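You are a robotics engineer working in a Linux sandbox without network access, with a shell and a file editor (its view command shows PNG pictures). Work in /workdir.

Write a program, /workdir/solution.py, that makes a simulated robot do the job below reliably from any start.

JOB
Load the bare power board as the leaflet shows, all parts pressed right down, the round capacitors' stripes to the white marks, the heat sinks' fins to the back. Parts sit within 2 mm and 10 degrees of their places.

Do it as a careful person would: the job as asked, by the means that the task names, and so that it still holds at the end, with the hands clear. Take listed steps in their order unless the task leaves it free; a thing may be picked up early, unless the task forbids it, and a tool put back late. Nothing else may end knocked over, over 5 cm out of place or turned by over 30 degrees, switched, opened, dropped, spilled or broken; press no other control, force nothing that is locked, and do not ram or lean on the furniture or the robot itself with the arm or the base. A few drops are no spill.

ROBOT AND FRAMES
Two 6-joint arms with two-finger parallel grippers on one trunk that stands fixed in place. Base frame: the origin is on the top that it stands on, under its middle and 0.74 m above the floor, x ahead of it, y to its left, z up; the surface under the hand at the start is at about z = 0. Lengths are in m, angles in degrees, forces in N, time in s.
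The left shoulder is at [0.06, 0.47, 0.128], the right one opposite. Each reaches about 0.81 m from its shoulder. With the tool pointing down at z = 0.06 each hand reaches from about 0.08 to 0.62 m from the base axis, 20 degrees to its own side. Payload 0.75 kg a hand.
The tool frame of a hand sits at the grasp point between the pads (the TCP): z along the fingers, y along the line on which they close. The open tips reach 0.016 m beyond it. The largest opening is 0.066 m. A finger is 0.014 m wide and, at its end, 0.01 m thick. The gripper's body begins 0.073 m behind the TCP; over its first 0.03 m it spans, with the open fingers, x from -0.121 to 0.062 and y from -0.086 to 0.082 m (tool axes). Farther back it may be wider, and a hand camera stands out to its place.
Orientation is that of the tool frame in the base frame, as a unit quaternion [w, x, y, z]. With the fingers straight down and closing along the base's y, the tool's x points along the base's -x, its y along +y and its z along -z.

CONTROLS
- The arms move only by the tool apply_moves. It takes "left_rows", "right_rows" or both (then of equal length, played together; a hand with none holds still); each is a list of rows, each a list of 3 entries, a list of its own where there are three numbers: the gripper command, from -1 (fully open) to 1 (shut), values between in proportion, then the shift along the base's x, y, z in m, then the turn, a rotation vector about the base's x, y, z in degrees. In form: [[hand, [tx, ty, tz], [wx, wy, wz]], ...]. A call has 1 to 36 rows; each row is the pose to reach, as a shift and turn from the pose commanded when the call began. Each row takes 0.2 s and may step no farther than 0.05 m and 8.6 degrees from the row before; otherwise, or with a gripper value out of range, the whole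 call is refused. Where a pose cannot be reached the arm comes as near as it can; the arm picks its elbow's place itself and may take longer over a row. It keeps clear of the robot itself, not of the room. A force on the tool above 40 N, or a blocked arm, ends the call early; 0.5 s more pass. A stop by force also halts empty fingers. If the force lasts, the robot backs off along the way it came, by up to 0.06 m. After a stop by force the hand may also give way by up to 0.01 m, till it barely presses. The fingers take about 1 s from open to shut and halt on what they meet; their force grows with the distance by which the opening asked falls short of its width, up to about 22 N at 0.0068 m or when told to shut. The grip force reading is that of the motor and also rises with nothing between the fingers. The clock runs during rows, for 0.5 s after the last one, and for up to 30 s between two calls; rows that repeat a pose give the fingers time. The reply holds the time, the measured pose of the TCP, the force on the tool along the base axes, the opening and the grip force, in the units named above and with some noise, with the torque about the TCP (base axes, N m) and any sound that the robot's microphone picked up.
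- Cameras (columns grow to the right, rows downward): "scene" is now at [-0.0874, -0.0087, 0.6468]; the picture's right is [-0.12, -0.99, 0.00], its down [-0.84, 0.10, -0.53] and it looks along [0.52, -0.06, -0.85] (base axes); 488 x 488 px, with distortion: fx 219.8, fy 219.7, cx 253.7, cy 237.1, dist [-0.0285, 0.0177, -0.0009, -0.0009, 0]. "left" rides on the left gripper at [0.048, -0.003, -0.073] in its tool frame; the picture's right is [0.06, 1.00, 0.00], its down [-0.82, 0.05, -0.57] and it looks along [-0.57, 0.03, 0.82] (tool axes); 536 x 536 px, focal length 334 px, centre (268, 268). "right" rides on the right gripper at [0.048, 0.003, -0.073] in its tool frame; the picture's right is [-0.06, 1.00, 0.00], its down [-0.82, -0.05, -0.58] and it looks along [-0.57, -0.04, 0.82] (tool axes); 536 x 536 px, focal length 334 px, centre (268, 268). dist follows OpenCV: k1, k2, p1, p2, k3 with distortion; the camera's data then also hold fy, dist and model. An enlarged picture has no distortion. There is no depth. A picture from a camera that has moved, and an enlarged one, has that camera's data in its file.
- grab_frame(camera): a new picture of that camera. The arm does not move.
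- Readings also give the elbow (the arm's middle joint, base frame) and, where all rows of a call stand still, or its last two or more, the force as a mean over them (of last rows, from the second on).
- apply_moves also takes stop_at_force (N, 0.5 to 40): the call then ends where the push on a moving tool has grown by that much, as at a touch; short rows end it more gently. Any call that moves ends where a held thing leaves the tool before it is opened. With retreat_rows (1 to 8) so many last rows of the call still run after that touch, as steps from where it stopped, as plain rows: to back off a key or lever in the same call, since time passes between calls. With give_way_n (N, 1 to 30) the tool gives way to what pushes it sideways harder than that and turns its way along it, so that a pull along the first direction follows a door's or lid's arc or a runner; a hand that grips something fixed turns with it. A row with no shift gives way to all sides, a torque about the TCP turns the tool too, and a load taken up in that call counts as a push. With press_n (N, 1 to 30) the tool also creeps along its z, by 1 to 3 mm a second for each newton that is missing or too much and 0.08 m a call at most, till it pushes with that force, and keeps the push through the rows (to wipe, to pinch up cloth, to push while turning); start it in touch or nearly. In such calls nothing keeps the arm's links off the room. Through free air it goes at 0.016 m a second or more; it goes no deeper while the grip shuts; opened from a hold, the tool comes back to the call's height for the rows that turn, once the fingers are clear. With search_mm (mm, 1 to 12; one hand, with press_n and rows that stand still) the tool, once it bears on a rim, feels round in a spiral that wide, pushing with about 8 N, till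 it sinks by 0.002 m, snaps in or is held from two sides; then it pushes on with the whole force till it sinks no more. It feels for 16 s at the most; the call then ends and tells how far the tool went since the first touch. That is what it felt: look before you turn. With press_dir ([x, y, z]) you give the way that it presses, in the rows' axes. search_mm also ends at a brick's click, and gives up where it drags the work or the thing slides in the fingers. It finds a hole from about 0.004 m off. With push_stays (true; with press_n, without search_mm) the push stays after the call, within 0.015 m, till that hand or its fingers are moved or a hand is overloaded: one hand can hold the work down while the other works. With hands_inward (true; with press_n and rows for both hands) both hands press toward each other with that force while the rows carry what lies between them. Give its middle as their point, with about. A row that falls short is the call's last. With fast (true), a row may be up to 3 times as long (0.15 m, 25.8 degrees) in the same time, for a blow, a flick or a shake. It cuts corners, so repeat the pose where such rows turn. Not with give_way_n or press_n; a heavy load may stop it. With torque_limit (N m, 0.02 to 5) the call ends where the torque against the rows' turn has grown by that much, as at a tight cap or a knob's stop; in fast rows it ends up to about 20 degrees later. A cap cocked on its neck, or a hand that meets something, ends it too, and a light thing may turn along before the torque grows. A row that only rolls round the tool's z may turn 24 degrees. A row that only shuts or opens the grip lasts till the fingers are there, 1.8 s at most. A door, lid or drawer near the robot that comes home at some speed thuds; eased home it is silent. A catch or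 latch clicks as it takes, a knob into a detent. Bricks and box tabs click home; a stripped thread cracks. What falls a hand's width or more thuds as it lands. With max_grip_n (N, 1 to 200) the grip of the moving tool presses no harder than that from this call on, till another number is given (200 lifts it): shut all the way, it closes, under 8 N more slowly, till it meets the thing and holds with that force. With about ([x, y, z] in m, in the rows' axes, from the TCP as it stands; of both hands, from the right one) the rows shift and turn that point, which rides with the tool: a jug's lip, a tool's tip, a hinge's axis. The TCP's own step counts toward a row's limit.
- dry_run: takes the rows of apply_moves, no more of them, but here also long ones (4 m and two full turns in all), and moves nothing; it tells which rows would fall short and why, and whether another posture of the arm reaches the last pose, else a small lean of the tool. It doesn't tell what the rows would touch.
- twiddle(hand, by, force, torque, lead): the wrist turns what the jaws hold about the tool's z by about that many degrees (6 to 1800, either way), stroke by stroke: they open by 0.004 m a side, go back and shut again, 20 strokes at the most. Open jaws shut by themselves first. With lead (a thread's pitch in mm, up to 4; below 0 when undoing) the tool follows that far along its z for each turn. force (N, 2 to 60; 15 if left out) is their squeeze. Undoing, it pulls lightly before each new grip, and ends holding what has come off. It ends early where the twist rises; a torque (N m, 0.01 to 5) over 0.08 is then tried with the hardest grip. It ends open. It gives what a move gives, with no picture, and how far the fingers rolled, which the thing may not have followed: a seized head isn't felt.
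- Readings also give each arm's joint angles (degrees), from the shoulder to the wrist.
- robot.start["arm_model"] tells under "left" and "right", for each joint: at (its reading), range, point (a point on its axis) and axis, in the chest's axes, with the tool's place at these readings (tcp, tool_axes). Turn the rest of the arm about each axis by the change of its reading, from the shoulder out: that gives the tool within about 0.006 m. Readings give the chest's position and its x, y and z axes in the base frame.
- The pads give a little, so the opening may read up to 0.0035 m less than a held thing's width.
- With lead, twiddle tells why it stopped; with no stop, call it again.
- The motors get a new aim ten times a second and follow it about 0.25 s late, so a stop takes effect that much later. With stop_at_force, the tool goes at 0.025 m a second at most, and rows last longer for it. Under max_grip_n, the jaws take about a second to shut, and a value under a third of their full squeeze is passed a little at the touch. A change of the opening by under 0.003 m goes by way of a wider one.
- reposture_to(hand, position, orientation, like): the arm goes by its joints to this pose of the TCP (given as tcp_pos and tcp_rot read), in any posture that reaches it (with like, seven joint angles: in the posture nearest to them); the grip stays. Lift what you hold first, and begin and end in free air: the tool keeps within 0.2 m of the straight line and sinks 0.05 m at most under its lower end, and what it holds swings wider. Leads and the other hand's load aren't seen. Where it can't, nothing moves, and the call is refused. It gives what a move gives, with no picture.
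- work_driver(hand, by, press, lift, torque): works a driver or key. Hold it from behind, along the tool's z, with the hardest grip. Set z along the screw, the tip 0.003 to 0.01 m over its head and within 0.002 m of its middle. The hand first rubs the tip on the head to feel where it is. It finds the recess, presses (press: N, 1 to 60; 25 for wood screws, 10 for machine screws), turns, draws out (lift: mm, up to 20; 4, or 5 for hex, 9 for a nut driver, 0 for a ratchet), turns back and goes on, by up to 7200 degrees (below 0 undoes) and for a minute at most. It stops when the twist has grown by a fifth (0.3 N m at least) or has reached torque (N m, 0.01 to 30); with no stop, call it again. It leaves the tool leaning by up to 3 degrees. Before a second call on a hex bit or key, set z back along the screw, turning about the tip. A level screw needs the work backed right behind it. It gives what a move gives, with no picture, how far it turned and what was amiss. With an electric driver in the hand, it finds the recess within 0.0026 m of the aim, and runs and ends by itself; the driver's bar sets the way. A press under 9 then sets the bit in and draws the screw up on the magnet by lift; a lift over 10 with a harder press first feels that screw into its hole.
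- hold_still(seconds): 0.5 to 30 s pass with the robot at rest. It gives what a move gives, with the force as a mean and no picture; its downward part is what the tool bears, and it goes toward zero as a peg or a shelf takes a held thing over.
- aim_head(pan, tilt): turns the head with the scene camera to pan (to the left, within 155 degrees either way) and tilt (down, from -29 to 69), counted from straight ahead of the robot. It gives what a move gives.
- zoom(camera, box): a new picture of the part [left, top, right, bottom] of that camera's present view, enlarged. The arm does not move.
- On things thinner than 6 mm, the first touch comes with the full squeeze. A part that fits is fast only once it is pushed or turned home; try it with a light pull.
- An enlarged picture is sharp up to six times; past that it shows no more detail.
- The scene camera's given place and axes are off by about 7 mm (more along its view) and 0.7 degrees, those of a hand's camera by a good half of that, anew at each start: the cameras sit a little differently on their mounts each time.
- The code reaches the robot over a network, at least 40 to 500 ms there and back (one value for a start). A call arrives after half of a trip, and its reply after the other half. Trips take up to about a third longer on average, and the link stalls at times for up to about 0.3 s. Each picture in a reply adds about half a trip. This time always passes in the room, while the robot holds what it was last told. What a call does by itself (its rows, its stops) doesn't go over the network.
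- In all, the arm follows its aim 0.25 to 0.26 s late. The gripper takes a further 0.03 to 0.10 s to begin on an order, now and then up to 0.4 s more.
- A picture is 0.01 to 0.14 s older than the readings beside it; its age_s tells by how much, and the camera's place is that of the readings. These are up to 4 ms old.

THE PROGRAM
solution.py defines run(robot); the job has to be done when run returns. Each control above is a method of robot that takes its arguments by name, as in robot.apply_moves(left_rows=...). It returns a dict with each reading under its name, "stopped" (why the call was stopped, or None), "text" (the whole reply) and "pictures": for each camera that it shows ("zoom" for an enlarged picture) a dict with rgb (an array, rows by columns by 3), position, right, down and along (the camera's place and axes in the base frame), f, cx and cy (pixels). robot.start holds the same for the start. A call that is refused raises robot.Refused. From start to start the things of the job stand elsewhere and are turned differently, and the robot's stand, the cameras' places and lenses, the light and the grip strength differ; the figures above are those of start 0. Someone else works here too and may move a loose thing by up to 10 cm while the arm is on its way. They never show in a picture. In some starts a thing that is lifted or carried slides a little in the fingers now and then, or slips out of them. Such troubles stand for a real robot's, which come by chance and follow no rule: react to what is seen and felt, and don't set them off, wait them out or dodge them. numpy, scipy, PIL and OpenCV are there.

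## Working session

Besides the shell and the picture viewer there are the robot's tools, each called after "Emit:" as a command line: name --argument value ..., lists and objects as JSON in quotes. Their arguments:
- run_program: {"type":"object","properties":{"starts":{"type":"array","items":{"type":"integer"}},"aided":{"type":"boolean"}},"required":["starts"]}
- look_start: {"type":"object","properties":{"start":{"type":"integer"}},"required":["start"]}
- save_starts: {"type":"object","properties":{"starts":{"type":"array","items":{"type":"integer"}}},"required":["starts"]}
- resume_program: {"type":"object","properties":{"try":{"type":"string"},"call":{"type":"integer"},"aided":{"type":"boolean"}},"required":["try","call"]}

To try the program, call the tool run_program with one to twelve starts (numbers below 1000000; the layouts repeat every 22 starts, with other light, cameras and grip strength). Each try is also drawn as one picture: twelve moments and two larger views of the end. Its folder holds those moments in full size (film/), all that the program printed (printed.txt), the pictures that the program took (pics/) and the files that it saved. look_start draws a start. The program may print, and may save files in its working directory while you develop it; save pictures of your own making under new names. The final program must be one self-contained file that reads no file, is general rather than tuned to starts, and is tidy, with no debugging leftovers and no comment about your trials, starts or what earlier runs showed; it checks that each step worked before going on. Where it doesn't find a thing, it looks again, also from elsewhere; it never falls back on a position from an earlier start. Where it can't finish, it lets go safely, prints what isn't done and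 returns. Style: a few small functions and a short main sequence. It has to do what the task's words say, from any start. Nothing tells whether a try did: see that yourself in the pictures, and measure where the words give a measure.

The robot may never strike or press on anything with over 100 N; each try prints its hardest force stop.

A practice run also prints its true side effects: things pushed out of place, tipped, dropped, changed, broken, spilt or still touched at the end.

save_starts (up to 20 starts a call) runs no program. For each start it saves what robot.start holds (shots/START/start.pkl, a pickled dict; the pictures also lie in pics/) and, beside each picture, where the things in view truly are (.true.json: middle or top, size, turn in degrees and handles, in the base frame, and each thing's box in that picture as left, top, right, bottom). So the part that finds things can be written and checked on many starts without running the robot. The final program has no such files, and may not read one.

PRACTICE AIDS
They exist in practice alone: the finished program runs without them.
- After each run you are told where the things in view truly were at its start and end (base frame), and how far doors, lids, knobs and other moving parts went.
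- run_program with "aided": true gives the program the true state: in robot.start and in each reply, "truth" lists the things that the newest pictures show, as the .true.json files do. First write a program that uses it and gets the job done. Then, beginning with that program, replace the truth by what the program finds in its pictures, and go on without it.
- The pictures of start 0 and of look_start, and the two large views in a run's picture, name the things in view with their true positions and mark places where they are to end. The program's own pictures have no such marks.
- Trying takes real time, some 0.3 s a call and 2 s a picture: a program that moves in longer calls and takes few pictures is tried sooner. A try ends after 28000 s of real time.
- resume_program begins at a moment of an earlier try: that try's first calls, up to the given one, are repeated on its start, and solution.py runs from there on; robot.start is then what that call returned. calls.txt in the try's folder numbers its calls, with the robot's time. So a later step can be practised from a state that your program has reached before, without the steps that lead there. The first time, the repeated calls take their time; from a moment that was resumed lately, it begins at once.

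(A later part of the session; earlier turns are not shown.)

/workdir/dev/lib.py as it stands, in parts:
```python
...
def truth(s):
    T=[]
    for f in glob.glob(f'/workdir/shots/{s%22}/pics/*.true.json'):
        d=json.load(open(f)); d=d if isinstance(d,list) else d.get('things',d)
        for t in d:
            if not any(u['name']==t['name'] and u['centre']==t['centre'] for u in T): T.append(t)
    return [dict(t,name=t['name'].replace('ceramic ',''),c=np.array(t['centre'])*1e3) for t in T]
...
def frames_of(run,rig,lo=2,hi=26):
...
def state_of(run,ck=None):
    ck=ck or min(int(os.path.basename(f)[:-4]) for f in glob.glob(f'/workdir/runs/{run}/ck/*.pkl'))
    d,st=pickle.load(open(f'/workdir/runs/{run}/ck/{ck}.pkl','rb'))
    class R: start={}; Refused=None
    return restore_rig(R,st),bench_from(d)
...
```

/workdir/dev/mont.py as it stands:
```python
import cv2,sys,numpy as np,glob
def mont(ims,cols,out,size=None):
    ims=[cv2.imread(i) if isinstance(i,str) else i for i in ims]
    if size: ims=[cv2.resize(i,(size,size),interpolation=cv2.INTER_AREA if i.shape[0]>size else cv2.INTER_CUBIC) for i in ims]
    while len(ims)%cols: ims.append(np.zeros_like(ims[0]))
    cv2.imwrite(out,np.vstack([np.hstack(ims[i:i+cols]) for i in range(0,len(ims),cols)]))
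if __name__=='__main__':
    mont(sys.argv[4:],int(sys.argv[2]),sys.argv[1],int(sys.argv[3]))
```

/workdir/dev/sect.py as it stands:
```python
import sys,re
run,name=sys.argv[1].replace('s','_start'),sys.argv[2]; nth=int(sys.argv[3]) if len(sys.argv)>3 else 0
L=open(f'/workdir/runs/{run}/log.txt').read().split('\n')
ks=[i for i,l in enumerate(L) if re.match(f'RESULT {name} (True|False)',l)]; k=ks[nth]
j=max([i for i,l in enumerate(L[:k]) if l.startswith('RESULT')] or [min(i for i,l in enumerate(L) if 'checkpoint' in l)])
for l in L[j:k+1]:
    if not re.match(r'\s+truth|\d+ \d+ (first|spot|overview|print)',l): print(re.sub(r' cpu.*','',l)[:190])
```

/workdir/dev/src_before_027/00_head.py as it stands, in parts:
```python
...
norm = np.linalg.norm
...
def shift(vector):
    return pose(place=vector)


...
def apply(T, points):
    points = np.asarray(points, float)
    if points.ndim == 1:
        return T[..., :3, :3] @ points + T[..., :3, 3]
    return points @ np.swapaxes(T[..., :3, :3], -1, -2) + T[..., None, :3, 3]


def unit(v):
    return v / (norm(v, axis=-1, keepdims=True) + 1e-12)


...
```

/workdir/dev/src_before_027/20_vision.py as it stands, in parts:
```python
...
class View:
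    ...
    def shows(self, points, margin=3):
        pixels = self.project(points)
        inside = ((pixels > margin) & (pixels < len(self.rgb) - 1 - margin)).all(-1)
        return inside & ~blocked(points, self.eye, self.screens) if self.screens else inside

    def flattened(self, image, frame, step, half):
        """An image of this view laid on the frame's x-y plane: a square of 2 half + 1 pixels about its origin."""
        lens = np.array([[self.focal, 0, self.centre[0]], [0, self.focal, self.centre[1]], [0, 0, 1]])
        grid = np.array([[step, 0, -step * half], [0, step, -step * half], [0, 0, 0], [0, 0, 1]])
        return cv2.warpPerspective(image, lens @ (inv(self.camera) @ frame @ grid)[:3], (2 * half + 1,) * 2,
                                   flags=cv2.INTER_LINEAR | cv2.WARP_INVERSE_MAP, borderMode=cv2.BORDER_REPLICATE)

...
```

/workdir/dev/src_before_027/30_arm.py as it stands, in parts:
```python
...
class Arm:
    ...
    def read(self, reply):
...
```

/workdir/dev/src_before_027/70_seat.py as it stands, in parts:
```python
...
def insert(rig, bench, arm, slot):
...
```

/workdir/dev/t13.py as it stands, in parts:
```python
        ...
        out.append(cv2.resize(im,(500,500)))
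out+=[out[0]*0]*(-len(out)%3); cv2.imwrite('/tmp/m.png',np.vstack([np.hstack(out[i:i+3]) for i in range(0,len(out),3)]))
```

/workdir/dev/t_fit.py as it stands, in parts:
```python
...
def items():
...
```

```bash
cd /workdir; for s in 2 4 5 9 13 16 17; do echo "--- $s"; python3 dev/sect.py 025s$s fuse | grep -E " (above|down|pushed|felt|home|seen|top press|reply|checkpoint|off seat) |again$|RESULT" | grep -v "did not get\|checkpoint" | cut -c1-135 | tail -22; done
```

```text
--- 2
the fingers missed the fuse; trying again
216 614 above (-0.3 -0.1 6.3)(-0.1 0.1 0.0) off 0.3 6.3 F (1.4 -4.1 -2.6) w 5.2
217 615 down (0.4 0.1 4.1)(0.1 -0.1 -0.0) off 0.4 4.1 F (-0.5 -1.2 4.6) w 5.2
218 616 pushed (0.5 0.1 3.2)(0.1 -0.1 -0.0) off 0.5 3.2 F (0.5 -2.6 10.3) w 5.2
219 617 home (0.6 0.1 3.1)(0.1 -0.1 -0.0) off 0.6 3.1 F (1.7 -3.1 11.8) w 5.2
220 618 home (0.6 0.1 3.0)(0.1 -0.2 -0.0) off 0.6 3.0 F (0.1 -0.8 11.5) w 5.2
221 618 seen (0.9 0.6 3.6)(0.3 1.1 0.1) off 1.0 3.8 F (0.1 -0.8 11.5) w 5.2
228 628 off seat 0.80 4.68
the fuse has not stayed in its place; trying again
263 701 above (0.6 0.1 7.1)(0.1 -0.2 0.0) off 0.6 7.1 F (2.9 -5.0 -3.6) w 5.0
264 702 down (1.7 -0.3 5.7)(0.2 -0.3 -0.2) off 1.7 5.8 F (-0.4 0.6 10.5) w 5.0
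265 703 pushed (1.7 -0.3 5.7)(0.2 -0.3 -0.1) off 1.7 5.8 F (-1.3 1.4 6.1) w 5.0
266 704 pushed (1.6 -0.3 5.7)(0.1 -0.4 -0.1) off 1.6 5.8 F (3.2 -4.1 11.6) w 5.0
267 710 reply stopped in row 2 (left hand): it sank and bears again, or is held from two sides; the commanded pose is now the measured 
269 712 felt (-1.2 -0.5 0.3)(0.2 -0.6 0.2) off 1.3 0.4 F (2.0 -1.9 0.1) w 5.0
270 712 seen (-0.9 0.5 0.5)(0.4 1.9 0.4) off 1.0 0.9 F (2.0 -1.9 0.1) w 5.0
278 720 top press left (0.3 -0.3 -0.5) (3.5 -6.0 13.3)
279 722 top press left (0.2 -0.3 -0.6) (0.9 -1.9 16.0)
RESULT fuse True 725 264
--- 4
222 710 above (-0.1 0.3 8.1)(-0.0 -0.1 0.0) off 0.4 8.1 F (0.0 -0.5 3.9) w 5.1
223 711 down (0.8 -0.5 5.3)(-0.1 -0.2 -0.1) off 0.9 5.3 F (0.1 0.0 6.5) w 5.0
224 712 pushed (0.8 -0.5 4.9)(0.2 -0.1 -0.1) off 0.9 4.9 F (-1.6 2.4 4.6) w 5.0
225 714 pushed (0.7 -0.5 4.7)(0.1 0.0 -0.1) off 0.9 4.7 F (-0.2 -1.9 7.1) w 5.0
226 723 reply stopped in row 2 (left hand): it sank and bears again, or is held from two sides; the commanded pose is now the measured 
228 726 felt (-0.5 -0.5 1.2)(0.2 -0.5 -0.1) off 0.8 1.4 F (-1.2 1.5 -3.5) w 5.0
229 727 home (-0.5 -0.5 0.9)(-0.0 0.3 -0.0) off 0.7 1.0 F (-4.4 5.2 7.5) w 5.0
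230 727 seen (-0.8 -0.0 1.5)(0.1 1.8 0.2) off 0.8 1.9 F (-4.4 5.2 7.5) w 5.0
238 740 top press left (-1.0 0.4 -1.2) (-0.2 -0.6 13.1)
239 741 top press left (-0.8 0.4 -1.9) (-1.1 -1.1 13.2)
247 752 top press left (-0.7 -0.1 -1.9) (-0.1 0.1 18.3)
248 754 top press left (-0.3 -0.1 -2.6) (-4.8 4.6 19.7)
254 765 off seat 0.87 -0.30
RESULT fuse True 765 269
--- 5
159 460 above (-0.5 -0.0 7.4)(0.0 0.2 0.2) off 0.5 7.5 F (-12.0 -13.4 -1.1) w 4.9
160 461 down (1.1 0.1 4.4)(0.0 -0.3 0.2) off 1.1 4.4 F (13.1 17.0 1.6) w 5.1
161 462 pushed (1.0 0.2 4.4)(-0.1 -0.2 0.2) off 1.0 4.5 F (3.5 4.3 2.8) w 5.1
162 463 pushed (1.0 0.2 4.0)(-0.0 -0.1 -0.0) off 1.0 4.0 F (2.1 3.1 5.3) w 5.1
163 464 home (0.9 0.3 3.9)(0.0 -0.1 0.0) off 0.9 3.9 F (2.9 3.9 4.0) w 5.1
164 464 home (0.9 0.3 2.2)(-0.1 -0.2 -0.1) off 0.9 2.3 F (9.0 11.9 9.1) w 5.1
165 464 seen (-0.6 -0.4 2.2)(0.0 0.9 -0.1) off 0.8 2.4 F (9.0 11.9 9.1) w 5.1
173 473 top press right (-0.6 0.7 1.8) (6.1 8.1 6.4)
174 473 reply None ['heard: snap']
174 473 top press right (0.1 0.7 -0.2) (4.6 5.5 7.1)
RESULT fuse True 476 50
--- 9
282 810 above (-0.2 -0.5 6.8)(-0.0 -0.2 0.0) off 0.5 6.9 F (0.4 -0.5 3.0) w 5.0
283 811 down (0.5 -0.6 3.7)(0.1 0.1 -0.2) off 0.8 3.7 F (-3.1 3.2 4.5) w 5.0
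284 812 pushed (1.0 -0.6 2.9)(0.1 -0.1 -0.2) off 1.2 3.0 F (-0.8 0.6 9.2) w 5.0
285 813 home (0.9 -0.7 2.8)(0.1 -0.1 -0.1) off 1.2 2.9 F (0.4 -1.1 9.2) w 5.0
286 814 home (0.9 -0.7 2.8)(0.1 -0.1 -0.1) off 1.2 2.9 F (0.8 -2.0 10.4) w 5.0
287 814 seen (0.9 0.0 2.9)(0.1 0.0 -0.0) off 0.9 2.9 F (0.8 -2.0 10.4) w 5.0
294 826 off seat 1.26 3.28
299 835 top press left (-0.6 -0.3 2.1) (-3.0 2.8 8.7)
300 836 top press left (-0.5 -0.2 2.0) (-2.1 2.1 10.4)
307 846 off seat 0.90 3.00
312 856 top press left (0.2 -0.2 1.3) (3.7 -4.6 19.1)
313 856 top press left (0.2 -0.1 1.0) (1.1 -3.0 19.2)
RESULT fuse True 860 330
--- 13
172 507 home (0.6 -0.1 2.7)(0.2 -0.1 -0.1) off 0.6 2.8 F (0.2 -0.8 10.4) w 5.2
173 507 seen (0.8 -0.1 3.4)(0.2 0.4 0.0) off 0.8 3.4 F (0.2 -0.8 10.4) w 5.2
180 517 off seat 0.83 3.53
185 526 top press left (0.2 -1.0 2.1) (1.6 -3.8 15.5)
186 527 top press left (0.1 -1.0 2.1) (-0.4 1.3 12.0)
195 536 top press left (0.5 -0.3 1.4) (-1.0 2.7 16.5)
196 537 top press left (0.5 -0.3 1.4) (-0.5 0.7 18.3)
202 546 off seat 1.54 3.28
the fuse does not go right down; trying again
234 611 above (0.0 0.2 6.3)(0.0 0.2 -0.3) off 0.3 6.3 F (3.3 -6.6 -1.4) w 5.2
235 612 down (0.0 -0.2 3.8)(0.2 -0.2 0.1) off 0.2 3.8 F (-0.5 1.1 4.9) w 5.2
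236 612 pushed (-0.2 0.1 2.9)(0.1 -0.1 0.1) off 0.2 2.9 F (-3.3 7.5 5.4) w 5.2
237 613 home (-0.1 0.1 2.4)(0.0 -0.0 0.1) off 0.2 2.4 F (-0.7 2.7 8.4) w 5.2
238 614 reply None ['heard: snap']
238 614 home (-0.1 0.1 0.3)(0.0 -0.0 0.1) off 0.2 0.3 F (-0.3 1.8 7.6) w 5.2
239 614 seen (0.3 0.0 0.6)(0.2 0.9 0.1) off 0.3 0.7 F (-0.3 1.8 7.6) w 5.2
247 623 top press left (-0.1 -0.5 -1.0) (1.2 -3.8 10.8)
248 624 top press left (0.0 -0.6 -1.5) (2.3 -2.9 12.4)
257 633 top press left (-0.1 1.2 -2.0) (-0.6 2.3 16.7)
258 634 top press left (0.1 1.0 -1.6) (-0.7 1.5 23.3)
264 642 off seat 0.72 -0.47
RESULT fuse True 642 185
--- 16
RESULT fuse False 599 190
--- 17
the fuse cannot be passed on; trying again
the fuse lies badly in the fingers; trying again
the fuse cannot be passed on; trying again
200 515 above (-0.4 0.4 6.9)(-0.1 0.3 -0.1) off 0.6 7.0 F (-0.4 0.4 2.7) w 5.1
201 516 down (0.5 -0.2 4.7)(-0.1 0.0 -0.2) off 0.5 4.7 F (0.5 -0.8 7.3) w 5.1
202 517 pushed (0.3 -0.1 3.2)(-0.0 -0.0 -0.0) off 0.3 3.2 F (3.6 -6.5 4.3) w 5.1
203 518 home (0.6 -0.2 2.5)(0.2 -0.0 0.0) off 0.6 2.5 F (0.6 0.2 9.7) w 5.1
204 518 home (0.4 -0.2 1.9)(0.2 -0.0 0.0) off 0.4 1.9 F (1.1 -0.8 10.3) w 5.1
205 518 seen (-1.6 -0.2 5.5)(0.0 4.6 -0.1) off 1.7 6.5 F (1.1 -0.8 10.3) w 5.1
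the fuse lies badly in the fingers; trying again
the fuse cannot be passed on; trying again
RESULT fuse False 520 105
```

```bash
cd /workdir; grep -h -B2 "other way" runs/025_start*/log.txt | grep -A2 " print " | cut -c1-140; cat dev/exp10.py
```

```text
1130 2202 print 45.84 0.94 (0.4 -0.7 -0.3)(-0.0 -0.0 -0.0)
1131 2202 inspect reservoir capacitor 39 0.69 at (4.3 0.4 16.3) moved (-0.2 0.1 0.2) (-0.5 -0.2 -0.6)
1131 2202 other way reservoir capacitor 68 0.84 at (4.3 0.5 16.5) moved (-0.3 0.2 0.4) (-39.3 -0.2 -40.1)
--
1196 2239 print 74.81 0.97 (0.0 -0.1 -0.2)(-0.0 0.0 -0.0)
1197 2239 inspect reservoir capacitor 65 0.76 at (3.4 0.3 19.8) moved (-0.2 -0.0 0.2) (-0.0 0.3 0.1)
1197 2239 other way reservoir capacitor 76 0.86 at (3.4 0.3 19.8) moved (-0.2 -0.0 0.3) (-32.1 0.4 -56.2)
--
1223 2280 print 68.16 0.97 (0.1 -0.1 0.1)(-0.0 0.0 0.0)
1224 2280 inspect reservoir capacitor 63 0.75 at (4.3 0.3 18.9) moved (-0.1 0.0 0.1) (-0.4 -0.3 -0.4)
1224 2280 other way reservoir capacitor 77 0.86 at (4.2 0.3 19.0) moved (-0.1 0.1 0.2) (-27.9 0.1 -48.1)
--
816 1780 print 186.99 0.90 (-0.3 -1.7 0.4)(-0.0 -0.0 -0.2)
817 1780 inspect output capacitor 48 0.77 at (3.2 0.2 21.5) moved (-0.0 0.0 0.1) (-0.1 -0.1 0.2)
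817 1780 other way output capacitor 63 0.86 at (3.3 0.1 21.3) moved (0.1 -0.0 -0.1) (-0.4 -0.0 -21.1)
--
946 2039 print 354.02 0.96 (0.0 0.2 0.2)(-0.0 -0.0 -0.0)
947 2039 inspect main transformer 99 0.77 at (-1.4 0.1 13.1) moved (-0.1 -0.0 0.2) (0.1 0.5 0.1)
947 2039 other way main transformer 110 0.77 at (-1.4 0.1 13.1) moved (-0.1 -0.0 0.2) (47.0 1.3 -173.7)
def run(robot):
    rig,bench=resume_from(robot._r,'019_start7',242); robot=rig.robot
    free_hands(rig,bench); a=rig.arms[0]; park(rig,rig.arms[1],bench.no_go); park(rig,a,bench.no_go)
    D=a.given_mount[:3,3]-(48,-3,-73); a.opening=20
    bring(rig,a,a.solve(pose(spin(2,-110*DEG)@DOWNWARD,(-110,180,120))),bench.no_go)
    for label,yaw,ext in (('+x',-180,lambda d:8.8+.287*d),('+y',-90,lambda d:10+10+.4*max(d-15,0)),('-x',0,lambda d:7+.3*max(d-12,0))):
        R=spin(2,yaw*DEG)@DOWNWARD
        def at(x,d): return pose(R,(x,180,16-d))@shift(-D)
        try:
            rig.follow({a:[a.solve(at(-135,-90)),a.solve(at(-135,-30))]})
            for d in (4,9,14,20,26,33,42,55):
                x0=-76.5-ext(d)
                rig.step(a,at(x0-20,d)); rig.settle(a,at(x0-14,d),1,2); out=[]
                for k in range(-10,17,4):
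                    rig.step(a,at(x0+k,d)); T=a.tool()@shift(D); tip=apply(T,(0,0,16))
                    out.append('%.1f F%.0f'%(tip[0],a.force[0]))
                    if a.force[0]<-7: break
                print(label,'depth %.1f'%-tip[2],'tilt %.1f'%(T[0,2]/DEG),' | '.join(out[-3:]),flush=True)
                rig.step(a,shift(-14*X)@a.tool())
            rig.step(a,at(-135,-90))
        except Trouble as e: print(label,e); rig.step(a,shift(80*Z-20*X)@a.tool())
```

```bash
cd /workdir; cat > dev/t19.py <<'E'
import re,glob,numpy as np,collections
R=collections.defaultdict(list)
for f in sorted(glob.glob('/workdir/runs/025_start*/log.txt')):
    L=open(f).read().split('\n')
    for i,l in enumerate(L):
        m=re.match(r'\d+ \d+ seated ([a-z ]+) (-?\d+) ([\d.]+) at \(([^)]*)\) moved \(([^)]*)\)',l)
        if m:
            t=re.match(r'\s+truth \(([^)]*)\) minus belief \(([^)]*)\).*tilt (\S+)',L[i+1]); tz=None
            if t and np.linalg.norm(np.array(t[2].split(),float)[:2])<15: tz=float(t[1].split()[2])
            p=[re.match(r'\d+ \d+ top press \w+ \(([^)]*)\) \(([^)]*)\)',x) for x in L[i:i+12]]; p=[x for x in p if x][:2]
            R[m[1]].append('%s/%s/%s'%(m[5].split()[2],'-' if tz is None else '%.0f'%tz,p[-1][1].split()[2] if p else '-'))
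for k,v in R.items(): print(k,' '.join(v))
E
python3 dev/t19.py; python3 dev/sect.py 025s5 "mains header" | sed -n 1,32p | cut -c1-150
```

```text
fuse 5.0/46/2.1 3.3/46/1.4 -0.1/44/-1.5 -0.5/43/-1.6 5.3/-/- -0.7/-/-0.6 0.1/-/-1.9 -0.0/-/-2.6 0.8/-/-0.2 4.5/-/2.0 4.4/-/1.0
fuse cover 0.3/44/-0.8 0.9/-/0.6 1.2/44/0.2 1.2/-/0.0 0.5/-/0.1 0.2/-/-0.4 2.3/-/0.6
output header -0.1/41/-0.6 0.3/41/0.1 -0.3/41/-0.6 1.6/41/-0.3 -0.6/41/-0.3 0.4/41/-0.7 -0.2/41/-0.6
mains header -0.1/41/-1.1 0.0/41/-0.8 -0.1/41/-0.2 0.3/41/-0.5 -0.1/41/-1.1 -0.0/41/-1.4 0.2/41/0.1 0.4/41/-4.9 0.8/-/- -0.2/41/-0.5
bridge rectifier -0.6/44/-1.0 -0.9/44/-0.8 -0.1/44/-0.3 -0.3/44/-0.3 -0.6/44/-0.5
relay -0.8/43/-0.8 -0.9/43/0.4 -1.0/43/0.0 0.1/43/-0.3 0.6/43/-0.2 -1.1/43/-0.2 -0.5/43/-0.1
mains capacitor 0.1/44/-0.6 -0.4/44/-0.7 0.0/44/0.6 -0.2/44/0.4 -0.9/44/-0.3 -0.4/44/-0.0 0.3/44/-0.2 -0.4/44/0.1 -0.2/44/-0.2 -0.1/44/-0.3 -0.2/44/-0.8 -0.7/44/-0.3 -2.1/44/-0.5 -1.0/44/-0.5
ring choke -0.4/48/-0.9 0.2/48/-0.2 -0.0/48/-0.2 -0.8/48/-1.0 -0.7/48/-0.1 -0.2/48/-0.4 -0.5/48/-1.1 -1.1/48/-0.7
line choke -0.8/47/-0.5 -0.3/47/0.8 0.2/47/-0.5 -0.1/47/-0.6 -0.3/47/0.0 0.1/47/0.6 -0.1/47/-0.6
output capacitor 0.9/47/-0.9 -0.2/47/-0.7 -2.7/47/0.4 -0.2/47/-0.3 -0.4/47/0.3 0.4/47/0.7 -1.2/47/-0.2 -0.3/47/-0.1 -0.5/47/-0.2 0.3/47/-0.0 -0.7/47/-0.6 0.2/47/-0.1 0.5/47/0.2 -1.1/47/0.1 -0.3/47/0.4 -0.2/47/-0.1 0.0/47/-0.5 -0.2/47/-0.2 0.1/47/-0.3 -0.4/47/-0.0 0.3/47/-0.2
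standby transformer 0.0/45/0.0 1.8/45/0.5 0.8/45/0.0 -0.2/45/0.1 0.4/45/0.3 -1.9/45/0.2 1.7/45/-0.0
main transformer 1.6/50/-0.6 0.8/50/0.7 1.1/50/-0.0 0.8/50/-0.0 1.2/50/-0.1 0.8/50/0.1 1.7/50/-0.7
heat sink 0.2/50/-0.4 0.2/50/-0.9 -0.0/50/0.6 -0.1/50/0.1 -0.1/50/0.1 0.3/51/-0.7 -0.3/50/0.0 -0.4/50/-0.1 1.2/51/0.0 -0.2/50/0.0 -0.4/50/0.2 0.2/50/-0.0 -0.4/50/-0.2 -1.5/50/-1.0 -0.2/50/-1.3
reservoir capacitor -0.3/-/-0.3 -0.1/52/-0.4 0.5/-/0.7 -1.4/-/-0.2 0.1/52/0.2 0.5/53/-0.2 0.9/53/0.0 -0.3/52/0.5 0.8/-/0.2 -0.6/-/-0.8
RESULT output header True 648 93
290 648 checkpoint ==== filled 3 loose 22
294 657 examine mains header 107 0.78 at (384.1 461.0 13.4) moved (0.1 -0.3 1.7) (0.3 1.2 0.1)
294 657 pick mains header 23.30 left (0.0 -1.0 0.0) (-1.0 0.0 0.0) (0.0 1.0 0.0) (0.0 -3.5 14.5)
296 670 again mains header 63 0.84 at (384.3 461.2 13.3) moved (0.2 0.2 -0.0) (-0.2 -0.3 0.0)
298 673 reached (0.3 -0.2 -0.3) (1.8 0.4 3.5)
299 674 pinch mains header 15.40 16.00 (-0.2 -0.2 -0.0)(0.2 0.2 -0.0)
301 676 inspect mains header 58 0.85 at (8.9 -0.6 13.1) moved (1.0 -0.6 -0.3) (-0.1 3.3 -1.8)
301 676 pass 18.15 (-0.0 -1.0 0.0) (0.9 -0.0 0.5) (1.9 0.0 -1.6)
305 689 inspect mains header 54 0.86 at (9.0 -0.7 13.0) moved (0.1 -0.1 -0.1) (0.1 -0.9 -0.2)
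306 689 again mains header 33 0.79 at (260.8 -153.0 128.2) moved (-0.6 0.0 0.6) (-0.2 -0.0 -0.7)
309 694 reached (-1.3 0.3 0.2) (9.3 6.1 -1.2)
310 695 pinch mains header 9.10 10.00 (1.5 -0.8 -0.1)(0.0 -0.2 -0.0)
313 698 inspect mains header 40 0.85 at (8.7 0.3 13.8) moved (-0.8 0.3 1.4) (0.0 3.8 1.9)
313 698 pass 10.96 (0.0 1.0 0.0) (0.5 0.0 -0.9) (-0.4 -0.0 15.2)
316 709 inspect mains header 39 0.85 at (8.5 0.2 14.3) moved (-0.2 -0.1 0.5) (-0.4 -0.3 0.1)
317 709 again mains header 50 0.79 at (258.9 -155.2 132.6) moved (0.7 -0.5 0.0) (-0.2 -0.7 0.3)
319 712 reached (0.5 -0.0 -0.2) (-2.6 13.0 -2.3)
320 714 pinch mains header 8.90 10.00 (-0.9 0.1 0.2)(-0.0 -0.0 0.1)
323 717 inspect mains header 42 0.82 at (4.8 -0.5 18.7) moved (1.7 -0.5 0.8) (0.3 1.9 -0.0)
326 723 inspect mains header 48 0.80 at (4.8 -0.5 18.8) moved (-0.0 -0.0 0.1) (0.2 0.3 0.2)
332 730 above (-0.0 -0.6 6.1)(-0.1 0.0 -0.0) off 0.6 6.1 F (-1.4 1.3 -2.0) w 8.9
333 731 down (-0.6 -0.5 3.1)(-0.1 0.1 -0.1) off 0.8 3.1 F (1.8 -1.6 3.5) w 8.9
334 732 pushed (-1.1 0.3 2.4)(-0.1 0.1 -0.2) off 1.2 2.4 F (11.2 -14.3 1.0) w 8.9
335 732 home (-1.1 0.3 2.3)(-0.2 0.0 -0.2) off 1.1 2.3 F (7.5 -9.9 1.6) w 8.9
336 733 home (-0.7 0.6 2.0)(-0.1 -0.1 -0.3) off 0.9 2.1 F (-3.0 1.1 1.7) w 8.9
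337 733 inspect mains header 46 0.79 at (4.6 -0.5 18.9) moved (-0.2 0.0 0.1) (-0.4 -0.8 0.5)
337 733 seen (-0.3 0.3 2.2)(-0.8 0.9 -0.5) off 0.5 2.3 F (-3.0 1.1 1.7) w 8.9
340 737 seated mains header 52 0.81 at (442.7 -64.9 44.3) moved (-0.1 -0.0 0.4) (-0.1 -0.3 -0.3)
346 743 top press left (-1.4 2.4 -3.9) (5.8 -8.4 10.0)
347 744 top press left (-0.9 2.3 -4.9) (6.9 -10.3 14.8)
350 747 seated mains header -30 0.17 at (442.7 -65.1 44.9) moved (-0.3 -0.1 0.8) (-0.0 0.0 0.5)
```

```bash
cd /workdir; python3 dev/sect.py 025s2 "reservoir capacitor" 1 | grep -v checkpoint | cut -c1-230; python3 - <<'E'
import sys; sys.path.insert(0,'/workdir/dev')
import os; os.chdir('/workdir/dev')
from lib import *
for s in range(20):
    for t in truth(s):
        if t['name']=='fuse': print(s,t['c'],end='; ')
E
```

```text
RESULT reservoir capacitor True 2075 100
1016 2088 examine reservoir capacitor 125 0.70 at (158.1 353.4 12.1) moved (0.7 -0.1 2.2) (59.4 -161.5 -35.4)
1016 2088 pick reservoir capacitor 11.82 left (-0.2 1.0 0.0) (-1.0 -0.2 0.0) (0.2 -0.9 0.5) (-0.3 1.7 2.7)
1018 2103 again reservoir capacitor 43 0.75 at (158.2 353.9 12.1) moved (0.1 0.4 -0.1) (-0.1 0.3 -0.3)
1019 2106 reply None ["left hand out of reach, approached as far as the arm can: row 3 (row 3: the arm would meet the robot's body; short by 0.007 m and 0.0 degrees)"]
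1024 2111 reached (-0.9 0.6 -7.4) (1.0 -0.2 3.4)
the fingers did not get round the reservoir capacitor; trying again
1026 2114 missed left (3.9 1.9 6.7) (-15.0 -5.7 131.5 -19.7 92.9 -37.0) (-15.5 -5.1 132.6 -20.1 91.5 -36.7)
1030 2125 examine reservoir capacitor 134 0.73 at (158.1 353.6 11.9) moved (0.6 0.0 1.8) (59.0 -160.6 -39.4)
1030 2125 pick reservoir capacitor 12.85 left (-0.2 1.0 0.0) (-1.0 -0.2 0.0) (0.2 -0.8 0.5) (-0.4 1.7 2.7)
1032 2142 again reservoir capacitor 44 0.77 at (158.0 353.9 11.9) moved (-0.1 0.3 0.0) (-0.0 0.4 -0.1)
1033 2144 reply None ["left hand out of reach, approached as far as the arm can: row 3 (row 3: the arm would meet the robot's body; short by 0.007 m and 0.0 degrees)"]
1038 2149 reached (-0.1 -0.0 -6.4) (0.9 -0.2 3.7)
the fingers did not get round the reservoir capacitor; trying again
1040 2152 missed left (3.4 1.0 6.1) (-15.3 -5.5 131.5 -19.8 92.8 -36.8) (-15.5 -5.1 132.7 -20.1 91.4 -36.7)
1044 2163 examine reservoir capacitor 90 0.61 at (158.2 353.4 12.0) moved (0.4 -0.6 0.9) (-6.7 -3.6 -0.1)
1044 2163 pick reservoir capacitor 14.48 left (-0.1 1.0 0.0) (1.0 0.1 0.0) (0.1 -0.9 0.5) (-0.2 1.7 2.7)
1046 2181 again reservoir capacitor 77 0.80 at (157.7 353.4 12.6) moved (-0.5 0.0 0.6) (0.3 -0.4 -0.2)
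1047 2183 reply None ["left hand out of reach, approached as far as the arm can: row 2 (row 2: the arm would meet the robot's body; short by 0.005 m and 0.0 degrees)"]
1052 2188 reached (0.7 0.6 -13.9) (-0.3 0.4 2.9)
the fingers did not get round the reservoir capacitor; trying again
1054 2192 missed left (8.0 1.6 11.9) (-19.9 -14.5 133.8 -9.3 77.7 146.3) (-21.2 -14.4 136.4 -9.5 75.0 145.6)
1058 2201 examine reservoir capacitor 48 0.67 at (157.8 353.6 11.9) moved (0.4 0.1 -0.7) (-166.3 -60.7 -3.8)
1058 2201 pick reservoir capacitor 12.45 left (-0.3 1.0 0.0) (-1.0 -0.3 0.0) (0.2 -0.8 0.5) (-0.4 1.6 2.7)
1061 2221 again reservoir capacitor 41 0.76 at (158.1 354.0 11.8) moved (0.3 0.4 -0.1) (-0.2 0.3 -0.3)
1062 2223 reply None ["left hand out of reach, approached as far as the arm can: row 3 (row 3: the arm would meet the robot's body; short by 0.007 m and 0.0 degrees)"]
1067 2228 reached (-0.9 -0.4 -7.1) (1.8 -0.3 3.1)
the fingers did not get round the reservoir capacitor; trying again
1069 2232 missed left (4.1 1.4 6.1) (-15.1 -5.4 131.5 -19.8 92.8 -36.7) (-15.5 -5.1 132.7 -20.1 91.4 -36.6)
1073 2242 examine reservoir capacitor 127 0.72 at (158.2 353.7 12.0) moved (0.7 0.1 2.0) (59.1 -160.7 -38.9)
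1073 2242 pick reservoir capacitor 13.50 left (-0.2 1.0 0.0) (-1.0 -0.2 0.0) (0.2 -0.8 0.5) (-0.4 1.7 2.7)
1075 2257 again reservoir capacitor 43 0.77 at (158.3 353.6 12.0) moved (0.1 -0.0 -0.0) (0.0 0.5 -0.1)
1076 2259 reply None ["left hand out of reach, approached as far as the arm can: row 3 (row 3: the arm would meet the robot's body; short by 0.005 m and 0.0 degrees)"]
1081 2264 reached (0.1 -0.2 -5.9) (1.8 0.3 2.5)
the fingers did not get round the reservoir capacitor; trying again
RESULT reservoir capacitor False 2264 189
5 [ 259. -196.   18.]; 13 [433. 165.  10.]; 19 [484. -44.  10.]; 
```

```bash
cd /workdir; python3 dev/t15.py; cd dev; cat > t20.py <<'E'
from lib import *
T=[]
for s in (2,4,5,9,13,16,17):
    run=f'025_start{s}'; rig,b=state_of(run); V=frames_of(run,rig,2,30); c=apply(b.mat,(-133,38,10))
    V=[v for v in V if v.shows(np.array([c]),40)[0]]
    if not V: continue
    v=max(V,key=lambda v:-unit(c-v.eye)[2]*300-norm(c-v.eye)/3)
    im=v.flattened(v.rgb,shift(c),0.3,150)[...,::-1].copy()
    for y in (12,-11): cv2.rectangle(im,(150-20,int(150+(y-2.5)/.3)),(150+20,int(150+(y+2.5)/.3)),(0,255,0),1)
    cv2.putText(im,str(s),(5,22),0,.7,(0,0,255),2); T.append(im)
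T+=[T[0]*0]*(-len(T)%4); cv2.imwrite('/tmp/m.png',np.vstack([np.hstack(T[i:i+4]) for i in range(0,len(T),4)]))
E
python3 t20.py
```

```text
bridge rectifier       | n=16 med [ 1.  -0.1  0. ] mad [0.4 0.4 2.3] | n=15 med [ 0.4 -0.   0. ] mad [0.3 0.  0.4] | seen [ 0.3 -0.1  0. ] [0.6 0.2 0.9]
fuse                   | n=16 med [-0.2 -0.4  2.8] mad [0.4 0.6 0.7] | n=17 med [-0.5 -0.1  0.4] mad [0.2 0.1 0.5] | seen [-0.1  0.   2.5] [0.9 0.2 2.5]
fuse cover             | n=10 med [-0.1 -0.2 -1.6] mad [0.9 0.2 1.1] | n=17 med [-0.2  0.   0.3] mad [0.2 0.  0.3] | seen [-0.3  0.   0.7] [0.3 0.3 0.7]
heat sink              | n=37 med [ 0.7  0.  -0.1] mad [0.7 0.8 0.4] | n=52 med [0. 0. 0.] mad [0.1 0.1 0.2] | seen [-0.2  0.2 -0.2] [0.3 0.4 0.5]
line choke             | n=18 med [-0.1  0.6  0.2] mad [0.5 0.6 0.7] | n=23 med [0.  0.  0.1] mad [0.1 0.  0.2] | seen [-0.3  0.   0.1] [0.3 0.1 0.2]
main transformer       | n=12 med [-0.3  0.1  0.2] mad [0.7 0.3 0.4] | n=18 med [-0.   0.  -0.2] mad [0.1 0.1 0.4] | seen [0.1 0.  0.9] [0.3 0.2 0.9]
mains capacitor        | n=24 med [0.8 0.  0.2] mad [0.7 0.6 0.4] | n=37 med [-0.1  0.   0.1] mad [0.2 0.1 0.3] | seen [ 0.2 -0.2 -0.1] [0.4 0.2 0.2]
mains header           | n=18 med [0.5 0.4 0.8] mad [0.5 0.7 1.1] | n=23 med [-0.2  0.   0.1] mad [0.3 0.  0.5] | seen [-0.3 -0.3  0.5] [0.3 0.3 0.5]
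output capacitor       | n=33 med [0.9 0.1 0.2] mad [0.5 0.4 0.3] | n=59 med [0.  0.  0.1] mad [0.1 0.  0.2] | seen [-0.2  0.   0.1] [0.3 0.2 0.5]
output header          | n=16 med [ 0.3 -0.3  0. ] mad [0.6 0.6 0.4] | n=19 med [-0.1 -0.  -0.1] mad [0.2 0.  0.2] | seen [-0.2 -0.1  0.3] [0.3 0.1 0.3]
relay                  | n=12 med [ 1.5 -0.2  0.1] mad [0.8 0.6 0.6] | n=25 med [0.  0.  0.1] mad [0.2 0.  0.3] | seen [-0.1 -0.2  0.3] [0.3 0.4 0.9]
reservoir capacitor    | n=33 med [0.8 0.1 0.2] mad [0.7 0.7 0.3] | n=46 med [-0.1 -0.   0. ] mad [0.2 0.  0.2] | seen [-0.1  0.   0.3] [0.2 0.1 0.5]
ring choke             | n=13 med [ 1.  -0.1 -0.1] mad [0.4 0.8 1. ] | n=20 med [-0.   0.   0.1] mad [0.1 0.1 0.2] | seen [0.4 0.2 0.1] [0.4 0.4 1. ]
standby transformer    | n=10 med [-0.   0.6 -0.1] mad [0.6 0.4 0.6] | n=20 med [-0.1 -0.  -0.1] mad [0.2 0.1 0.4] | seen [ 0.3 -0.5  1.3] [0.4 0.5 1.3]
Counter({('heat sink', 'snap'): 19, ('reservoir capacitor', 'snap'): 11, ('fuse cover', 'snap'): 7, ('heat sink', 'pop'): 5, ('fuse', 'snap'): 4, ('relay', 'thud'): 1, ('fuse cover', 'pop'): 1, ('reservoir capacitor', 'pop'): 1})
{('bridge rectifier', 6): 5.0, ('bridge rectifier', 22): 20.9, ('fuse', 6): 5.1, ('fuse cover', 15): 14.3, ('fuse cover', 39): 38.5, ('heat sink', 16): 30.5, ('heat sink', 17): 15.4, ('heat sink', 46): 44.9, ('line choke', 17): 16.1, ('line choke', 18): 28.9, ('line choke', 26): 25.0, ('main transformer', 30): 29.7, ('main transformer', 31): 29.8, ('main transformer', 40): 39.1, ('mains capacitor', 11): 10.0, ('mains capacitor', 26): 25.0, ('mains header', 10): 8.9, ('mains header', 16): 15.4, ('output capacitor', 16): 14.6, ('output header', 10): 9.1, ('output header', 28): 27.4, ('relay', 16): 15.0, ('relay', 20): 18.9, ('reservoir capacitor', 25): 23.6, ('ring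 choke', 12): 11.4, ('ring choke', 22): 20.8, ('ring choke', 24): 22.9, ('standby transformer', 18): 17.0, ('standby transformer', 20): 18.8, ('standby transformer', 24): 22.9}
```

View /tmp/m.png

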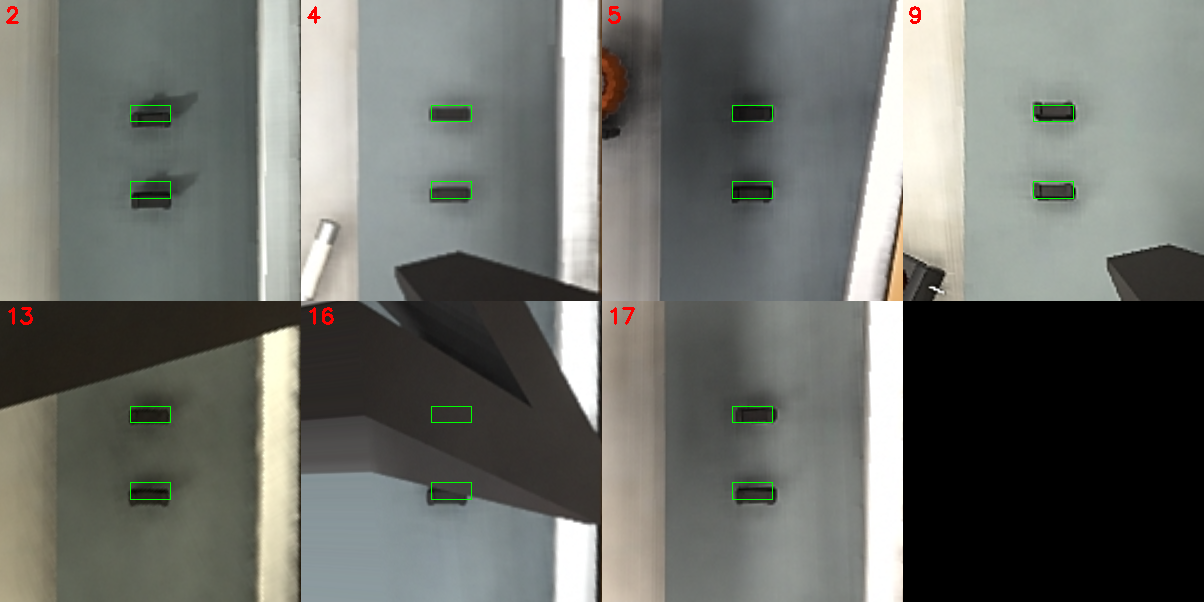

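```bash
cd /workdir; cat > dev/t21.py <<'E'
import re,glob,numpy as np,sys
n=0;M=[]
for f in sorted(glob.glob('/workdir/runs/%s_start*/log.txt'%sys.argv[1])):
    mode=None
    for l in open(f):
        if re.match(r'\d+ \d+ pick ',l): mode='pick'
        if re.match(r'\d+ \d+ pass ',l): mode='pass'; P=l.strip()
        m=re.match(r'(\d+) \d+ again ([a-z ]+) ',l)
        if m: name=m[2]; A=l.strip()
        m=re.match(r'(\d+) \d+ reached \(([^)]*)\)',l)
        if m and mode=='pass':
            v=np.array(m[2].split(),float); M.append(v)
            if np.linalg.norm(v)>2.4: print(f.split('/')[3],name,l.strip(),'|',P.split('pass')[1],'|',A.split('moved')[1])
M=np.array(M); print(len(M),np.median(abs(M),0),np.percentile(abs(M),90,0))
E
python3 dev/t21.py 025; python3 dev/sect.py 025s5 relay | grep -v checkpoint | cut -c1-170 | sed -n 1,60p
```

```text
025_start13 reservoir capacitor 1207 2367 reached (-0.9 6.6 -18.2) (-1.9 -6.8 8.8) |  7.51 (-0.0 -1.0 0.0) (-0.5 0.0 -0.9) (-0.4 0.0 24.9) |  (0.1 1.6 0.7) (-0.6 0.9 0.2)
025_start16 bridge rectifier 432 956 reached (-0.7 -1.3 -6.3) (2.1 2.6 34.4) |  7.76 (-0.0 -1.0 0.0) (0.3 -0.0 -1.0) (1.7 0.0 15.6) |  (0.5 0.1 0.0) (-0.1 -0.1 -0.1)
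025_start16 bridge rectifier 444 983 reached (-0.3 -1.8 -5.8) (0.7 2.5 37.5) |  7.76 (-0.0 -1.0 0.0) (0.3 -0.0 -1.0) (1.7 0.0 15.6) |  (0.6 0.1 0.0) (-0.1 -0.1 0.2)
025_start16 bridge rectifier 457 1011 reached (-0.8 -1.8 -5.7) (0.9 2.3 34.3) |  7.76 (-0.0 -1.0 0.0) (0.3 -0.0 -1.0) (1.7 0.0 15.6) |  (0.6 -0.1 0.0) (-0.2 -0.1 0.7)
025_start16 bridge rectifier 468 1036 reached (-1.2 -1.0 -6.1) (2.6 2.8 31.5) |  7.76 (-0.0 -1.0 0.0) (0.3 -0.0 -1.0) (1.7 0.0 15.6) |  (0.8 -0.3 0.0) (-0.1 -0.1 0.6)
025_start16 bridge rectifier 479 1063 reached (-0.6 0.3 -5.3) (2.8 3.0 26.9) |  7.76 (-0.0 -1.0 0.0) (0.3 -0.0 -1.0) (1.7 0.0 15.6) |  (0.7 0.0 0.0) (0.0 -0.1 0.3)
025_start17 fuse cover 250 598 reached (-2.9 1.0 -1.6) (-1.8 -12.7 -1.2) |  10.53 (-0.0 -1.0 0.0) (-0.5 0.0 0.9) (0.3 0.0 5.9) |  (2.2 -0.7 0.6) (0.6 0.1 -5.3)
025_start17 reservoir capacitor 1235 2307 reached (-2.8 0.6 0.1) (0.3 -5.5 -2.1) |  12.87 (0.5 -0.9 0.0) (-0.8 -0.4 0.5) (0.2 0.1 8.1) |  (3.0 -0.7 1.0) (-0.7 0.5 0.6)
025_start17 reservoir capacitor 1402 2658 reached (-0.7 -2.3 1.2) (5.6 -16.5 -0.3) |  5.18 (-0.0 -1.0 0.0) (-0.0 0.0 -1.0) (0.0 0.0 20.5) |  (1.7 -0.4 -0.2) (2.0 1.4 -0.5)
025_start4 bridge rectifier 391 1056 reached (-4.9 0.8 -0.6) (-4.5 -0.7 2.3) |  9.06 (1.0 -0.0 0.0) (-0.0 -0.0 -1.0) (-0.0 0.0 14.5) |  (0.1 0.1 0.0) (0.1 -0.1 -0.4)
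025_start4 bridge rectifier 463 1249 reached (-2.6 2.0 -1.5) (-1.5 7.4 -2.3) |  6.66 (0.0 1.0 0.0) (0.0 0.0 -1.0) (0.0 -0.0 8.5) |  (1.1 -0.5 0.7) (-0.0 0.3 0.2)
025_start5 relay 953 1526 reached (-10.5 3.3 -10.3) (5.4 1.6 5.0) |  7.36 (-0.0 -1.0 0.0) (-0.0 0.0 -1.0) (0.0 0.0 9.5) |  (-1.0 -0.6 0.3) (-0.0 0.0 0.2)
025_start5 standby transformer 1390 2269 reached (-1.4 2.2 -1.7) (-1.4 6.8 0.2) |  5.72 (-1.0 0.0 0.0) (0.0 0.0 -1.0) (0.0 -0.0 9.9) |  (-0.2 0.6 -0.6) (-0.3 0.3 -0.4)
025_start5 standby transformer 1400 2286 reached (1.3 0.7 -2.2) (-7.6 10.7 -1.2) |  5.82 (1.0 -0.0 0.0) (-0.0 -0.0 -1.0) (-0.0 0.0 9.9) |  (-0.1 0.7 -0.0) (0.1 -0.1 0.2)
025_start5 reservoir capacitor 1587 2637 reached (2.0 -1.7 1.3) (0.9 -0.6 -3.7) |  5.92 (-0.5 0.9 0.0) (0.0 0.0 -1.0) (0.0 -0.0 30.5) |  (1.0 1.2 1.0) (-0.4 -0.1 -0.1)
025_start9 reservoir capacitor 1107 2382 reached (-0.6 -2.3 0.4) (-0.1 -3.7 -4.1) |  5.07 (-0.9 0.5 0.0) (0.0 0.0 -1.0) (0.0 -0.0 20.5) |  (2.8 -1.2 0.4) (0.0 -0.1 0.2)
126 [0.4 0.4 0.5] [1.3  1.45 1.25]
RESULT bridge rectifier False 1058 109
no relay was found; trying again
857 1394 examine relay 97 0.69 at (507.1 -172.9 21.6) moved (-0.8 -0.8 3.7) (-2.3 -0.3 -179.6)
857 1394 pick relay 4.04 right (0.0 -0.0 1.0) (-1.0 0.0 0.0) (-0.0 -0.3 -1.0) (0.0 0.7 11.0)
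859 1406 again relay 54 0.85 at (507.2 -173.2 21.6) moved (0.1 -0.3 -0.0) (0.1 0.1 -0.3)
863 1411 reached (0.7 0.6 -0.4) (-6.7 -5.8 1.0)
864 1412 pinch relay 18.90 20.00 (-1.0 -0.2 0.4)(0.0 -0.3 0.1)
866 1414 inspect relay 49 0.88 at (-3.9 0.0 14.5) moved (-2.8 0.0 1.6) (0.2 -0.1 0.3)
869 1417 inspect relay 46 0.88 at (-3.7 0.1 14.1) moved (0.2 0.1 -0.4) (-0.2 0.4 -0.1)
875 1424 above (-0.0 -0.2 7.0)(0.1 -0.0 -0.1) off 0.2 7.0 F (-5.3 -9.5 -3.0) w 18.9
876 1425 down (0.3 -0.6 3.1)(-0.4 -0.3 0.2) off 0.7 3.1 F (6.1 13.8 5.3) w 18.9
877 1426 pushed (0.1 -0.3 3.2)(-0.2 -0.4 0.0) off 0.3 3.3 F (-3.7 -8.0 2.9) w 18.9
878 1427 pushed (-0.6 0.2 3.1)(-0.1 -0.2 -0.1) off 0.7 3.1 F (-6.0 -12.1 3.3) w 18.9
879 1428 home (-0.7 0.4 3.1)(0.1 -0.0 -0.1) off 0.8 3.1 F (-2.0 -5.1 4.9) w 18.9
880 1428 home (-0.6 0.4 3.1)(0.1 -0.0 -0.1) off 0.7 3.1 F (-1.5 -4.4 9.3) w 18.9
881 1428 inspect relay 46 0.91 at (-3.7 0.1 14.0) moved (0.0 0.0 -0.1) (-0.0 -0.2 -0.0)
881 1428 seen (-1.3 -1.5 3.5)(0.3 0.1 -0.0) off 2.0 3.5 F (-1.5 -4.4 9.3) w 18.9
885 1431 inspect relay 48 0.88 at (-3.7 0.2 14.0) moved (-0.0 0.0 0.0) (-0.2 0.1 -0.1)
891 1438 above (-0.1 -0.5 6.9)(-0.1 0.2 0.1) off 0.5 7.0 F (-1.0 -1.2 -3.4) w 18.9
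892 1439 down (0.9 -0.8 4.1)(-0.3 -0.3 0.2) off 1.2 4.1 F (3.3 5.7 2.7) w 18.9
893 1440 pushed (1.1 -0.6 3.9)(-0.2 -0.3 0.2) off 1.2 4.0 F (1.4 3.2 3.5) w 18.9
894 1440 pushed (0.3 0.2 3.0)(0.1 -0.0 -0.1) off 0.4 3.0 F (5.5 10.7 11.1) w 18.9
895 1441 home (0.3 0.1 3.0)(0.0 -0.1 -0.2) off 0.3 3.0 F (-1.2 -2.2 6.5) w 18.9
896 1442 home (0.5 -0.1 3.0)(0.1 -0.1 -0.2) off 0.5 3.0 F (-4.2 -10.6 5.0) w 18.9
897 1442 inspect relay 49 0.91 at (-3.7 0.1 14.0) moved (0.0 -0.0 -0.0) (0.0 -0.1 -0.0)
897 1442 seen (-0.1 -1.9 3.5)(0.3 0.1 -0.1) off 1.9 3.5 F (-4.2 -10.6 5.0) w 18.9
901 1445 inspect relay 47 0.87 at (-3.7 0.1 14.0) moved (-0.0 0.0 0.0) (0.2 0.1 -0.1)
907 1452 above (0.0 -0.5 6.6)(-0.1 0.1 0.0) off 0.5 6.6 F (1.8 3.6 -3.7) w 18.9
908 1452 down (0.4 -0.9 5.3)(-0.3 -0.2 -0.0) off 1.0 5.3 F (2.1 3.5 1.5) w 18.9
909 1453 pushed (0.3 -0.5 3.3)(-0.2 -0.2 0.0) off 0.5 3.3 F (0.1 0.4 3.6) w 18.9
910 1454 pushed (0.1 0.0 3.3)(-0.0 -0.2 -0.0) off 0.2 3.4 F (-5.1 -10.5 3.4) w 18.9
911 1455 home (0.1 0.1 3.3)(0.1 -0.0 -0.1) off 0.2 3.3 F (-7.0 -11.9 4.5) w 18.9
912 1456 home (0.1 0.1 3.2)(-0.1 -0.2 0.0) off 0.1 3.3 F (5.0 11.0 11.4) w 18.9
913 1456 inspect relay 48 0.91 at (-3.7 0.1 14.0) moved (0.0 -0.0 -0.1) (0.0 -0.2 0.1)
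913 1456 seen (-0.4 -1.8 3.7)(0.1 -0.1 -0.1) off 1.8 3.7 F (5.0 11.0 11.4) w 18.9
the relay does not go in; trying again
922 1474 examine relay 88 0.79 at (439.7 -269.0 22.5) moved (0.5 -2.4 -1.4) (-22.3 -4.0 -1.0)
922 1474 pick relay 3.21 right (-0.0 -0.0 1.0) (-0.0 -1.0 0.0) (0.3 -0.0 -1.0) (-0.8 0.0 11.5)
924 1481 again relay 48 0.80 at (439.9 -269.2 22.6) moved (0.2 -0.2 0.0) (0.4 0.1 0.1)
928 1485 reached (-0.5 -1.0 0.8) (-4.7 -2.4 0.8)
929 1486 pinch relay 20.50 16.00 (-0.4 0.5 -0.4)(-0.0 -0.5 0.0)
the fingers missed the relay; trying again
935 1495 examine relay 101 0.77 at (438.4 -271.7 23.2) moved (-0.1 0.4 0.5) (3.4 0.2 0.4)
935 1495 pick relay 9.45 right (0.0 1.0 -0.0) (1.0 -0.0 0.0) (-0.0 -1.0 0.0) (-0.0 4.0 8.5)
937 1504 again relay 66 0.81 at (438.6 -272.1 23.3) moved (0.3 -0.4 0.1) (-1.0 -0.1 0.2)
940 1508 reached (0.1 0.3 0.8) (7.4 4.3 -1.5)
941 1509 pinch relay 18.90 20.00 (-0.0 -0.4 -0.7)(-0.0 -0.0 0.2)
943 1510 inspect relay 61 0.86 at (-1.2 0.1 13.2) moved (-1.2 0.1 -0.1) (0.9 -0.6 -0.0)
943 1510 pass 7.36 (-0.0 -1.0 0.0) (-0.0 0.0 -1.0) (0.0 0.0 9.5)
946 1518 inspect relay 50 0.85 at (-1.2 0.1 13.2) moved (0.0 -0.0 0.0) (0.4 -0.1 -0.0)
947 1518 again relay 48 0.81 at (338.3 158.9 128.4) moved (-1.0 -0.6 0.3) (-0.0 0.0 0.2)
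953 1526 reached (-10.5 3.3 -10.3) (5.4 1.6 5.0)
the fingers did not get round the relay; trying again
954 1527 reply None ['heard: thud']
954 1527 pass 7.99 (0.0 1.0 0.0) (0.0 0.0 -1.0) (-0.0 -0.0 9.5)
958 1541 inspect relay 45 0.84 at (-0.3 0.1 14.7) moved (0.8 0.0 1.5) (-0.2 0.8 -0.1)
959 1541 again relay 44 0.80 at (264.5 -160.8 122.6) moved (0.6 -0.5 -1.0) (-0.5 0.2 0.3)
964 1546 reached (-0.3 -1.1 -0.5) (-0.1 -1.7 2.3)
965 1548 pinch relay 15.30 16.00 (-1.0 -0.4 -0.7)(-0.0 -0.1 -0.1)
968 1551 inspect relay 38 0.85 at (-1.3 -0.4 12.7) moved (-0.3 -0.4 2.4) (-1.2 0.7 -0.6)
```

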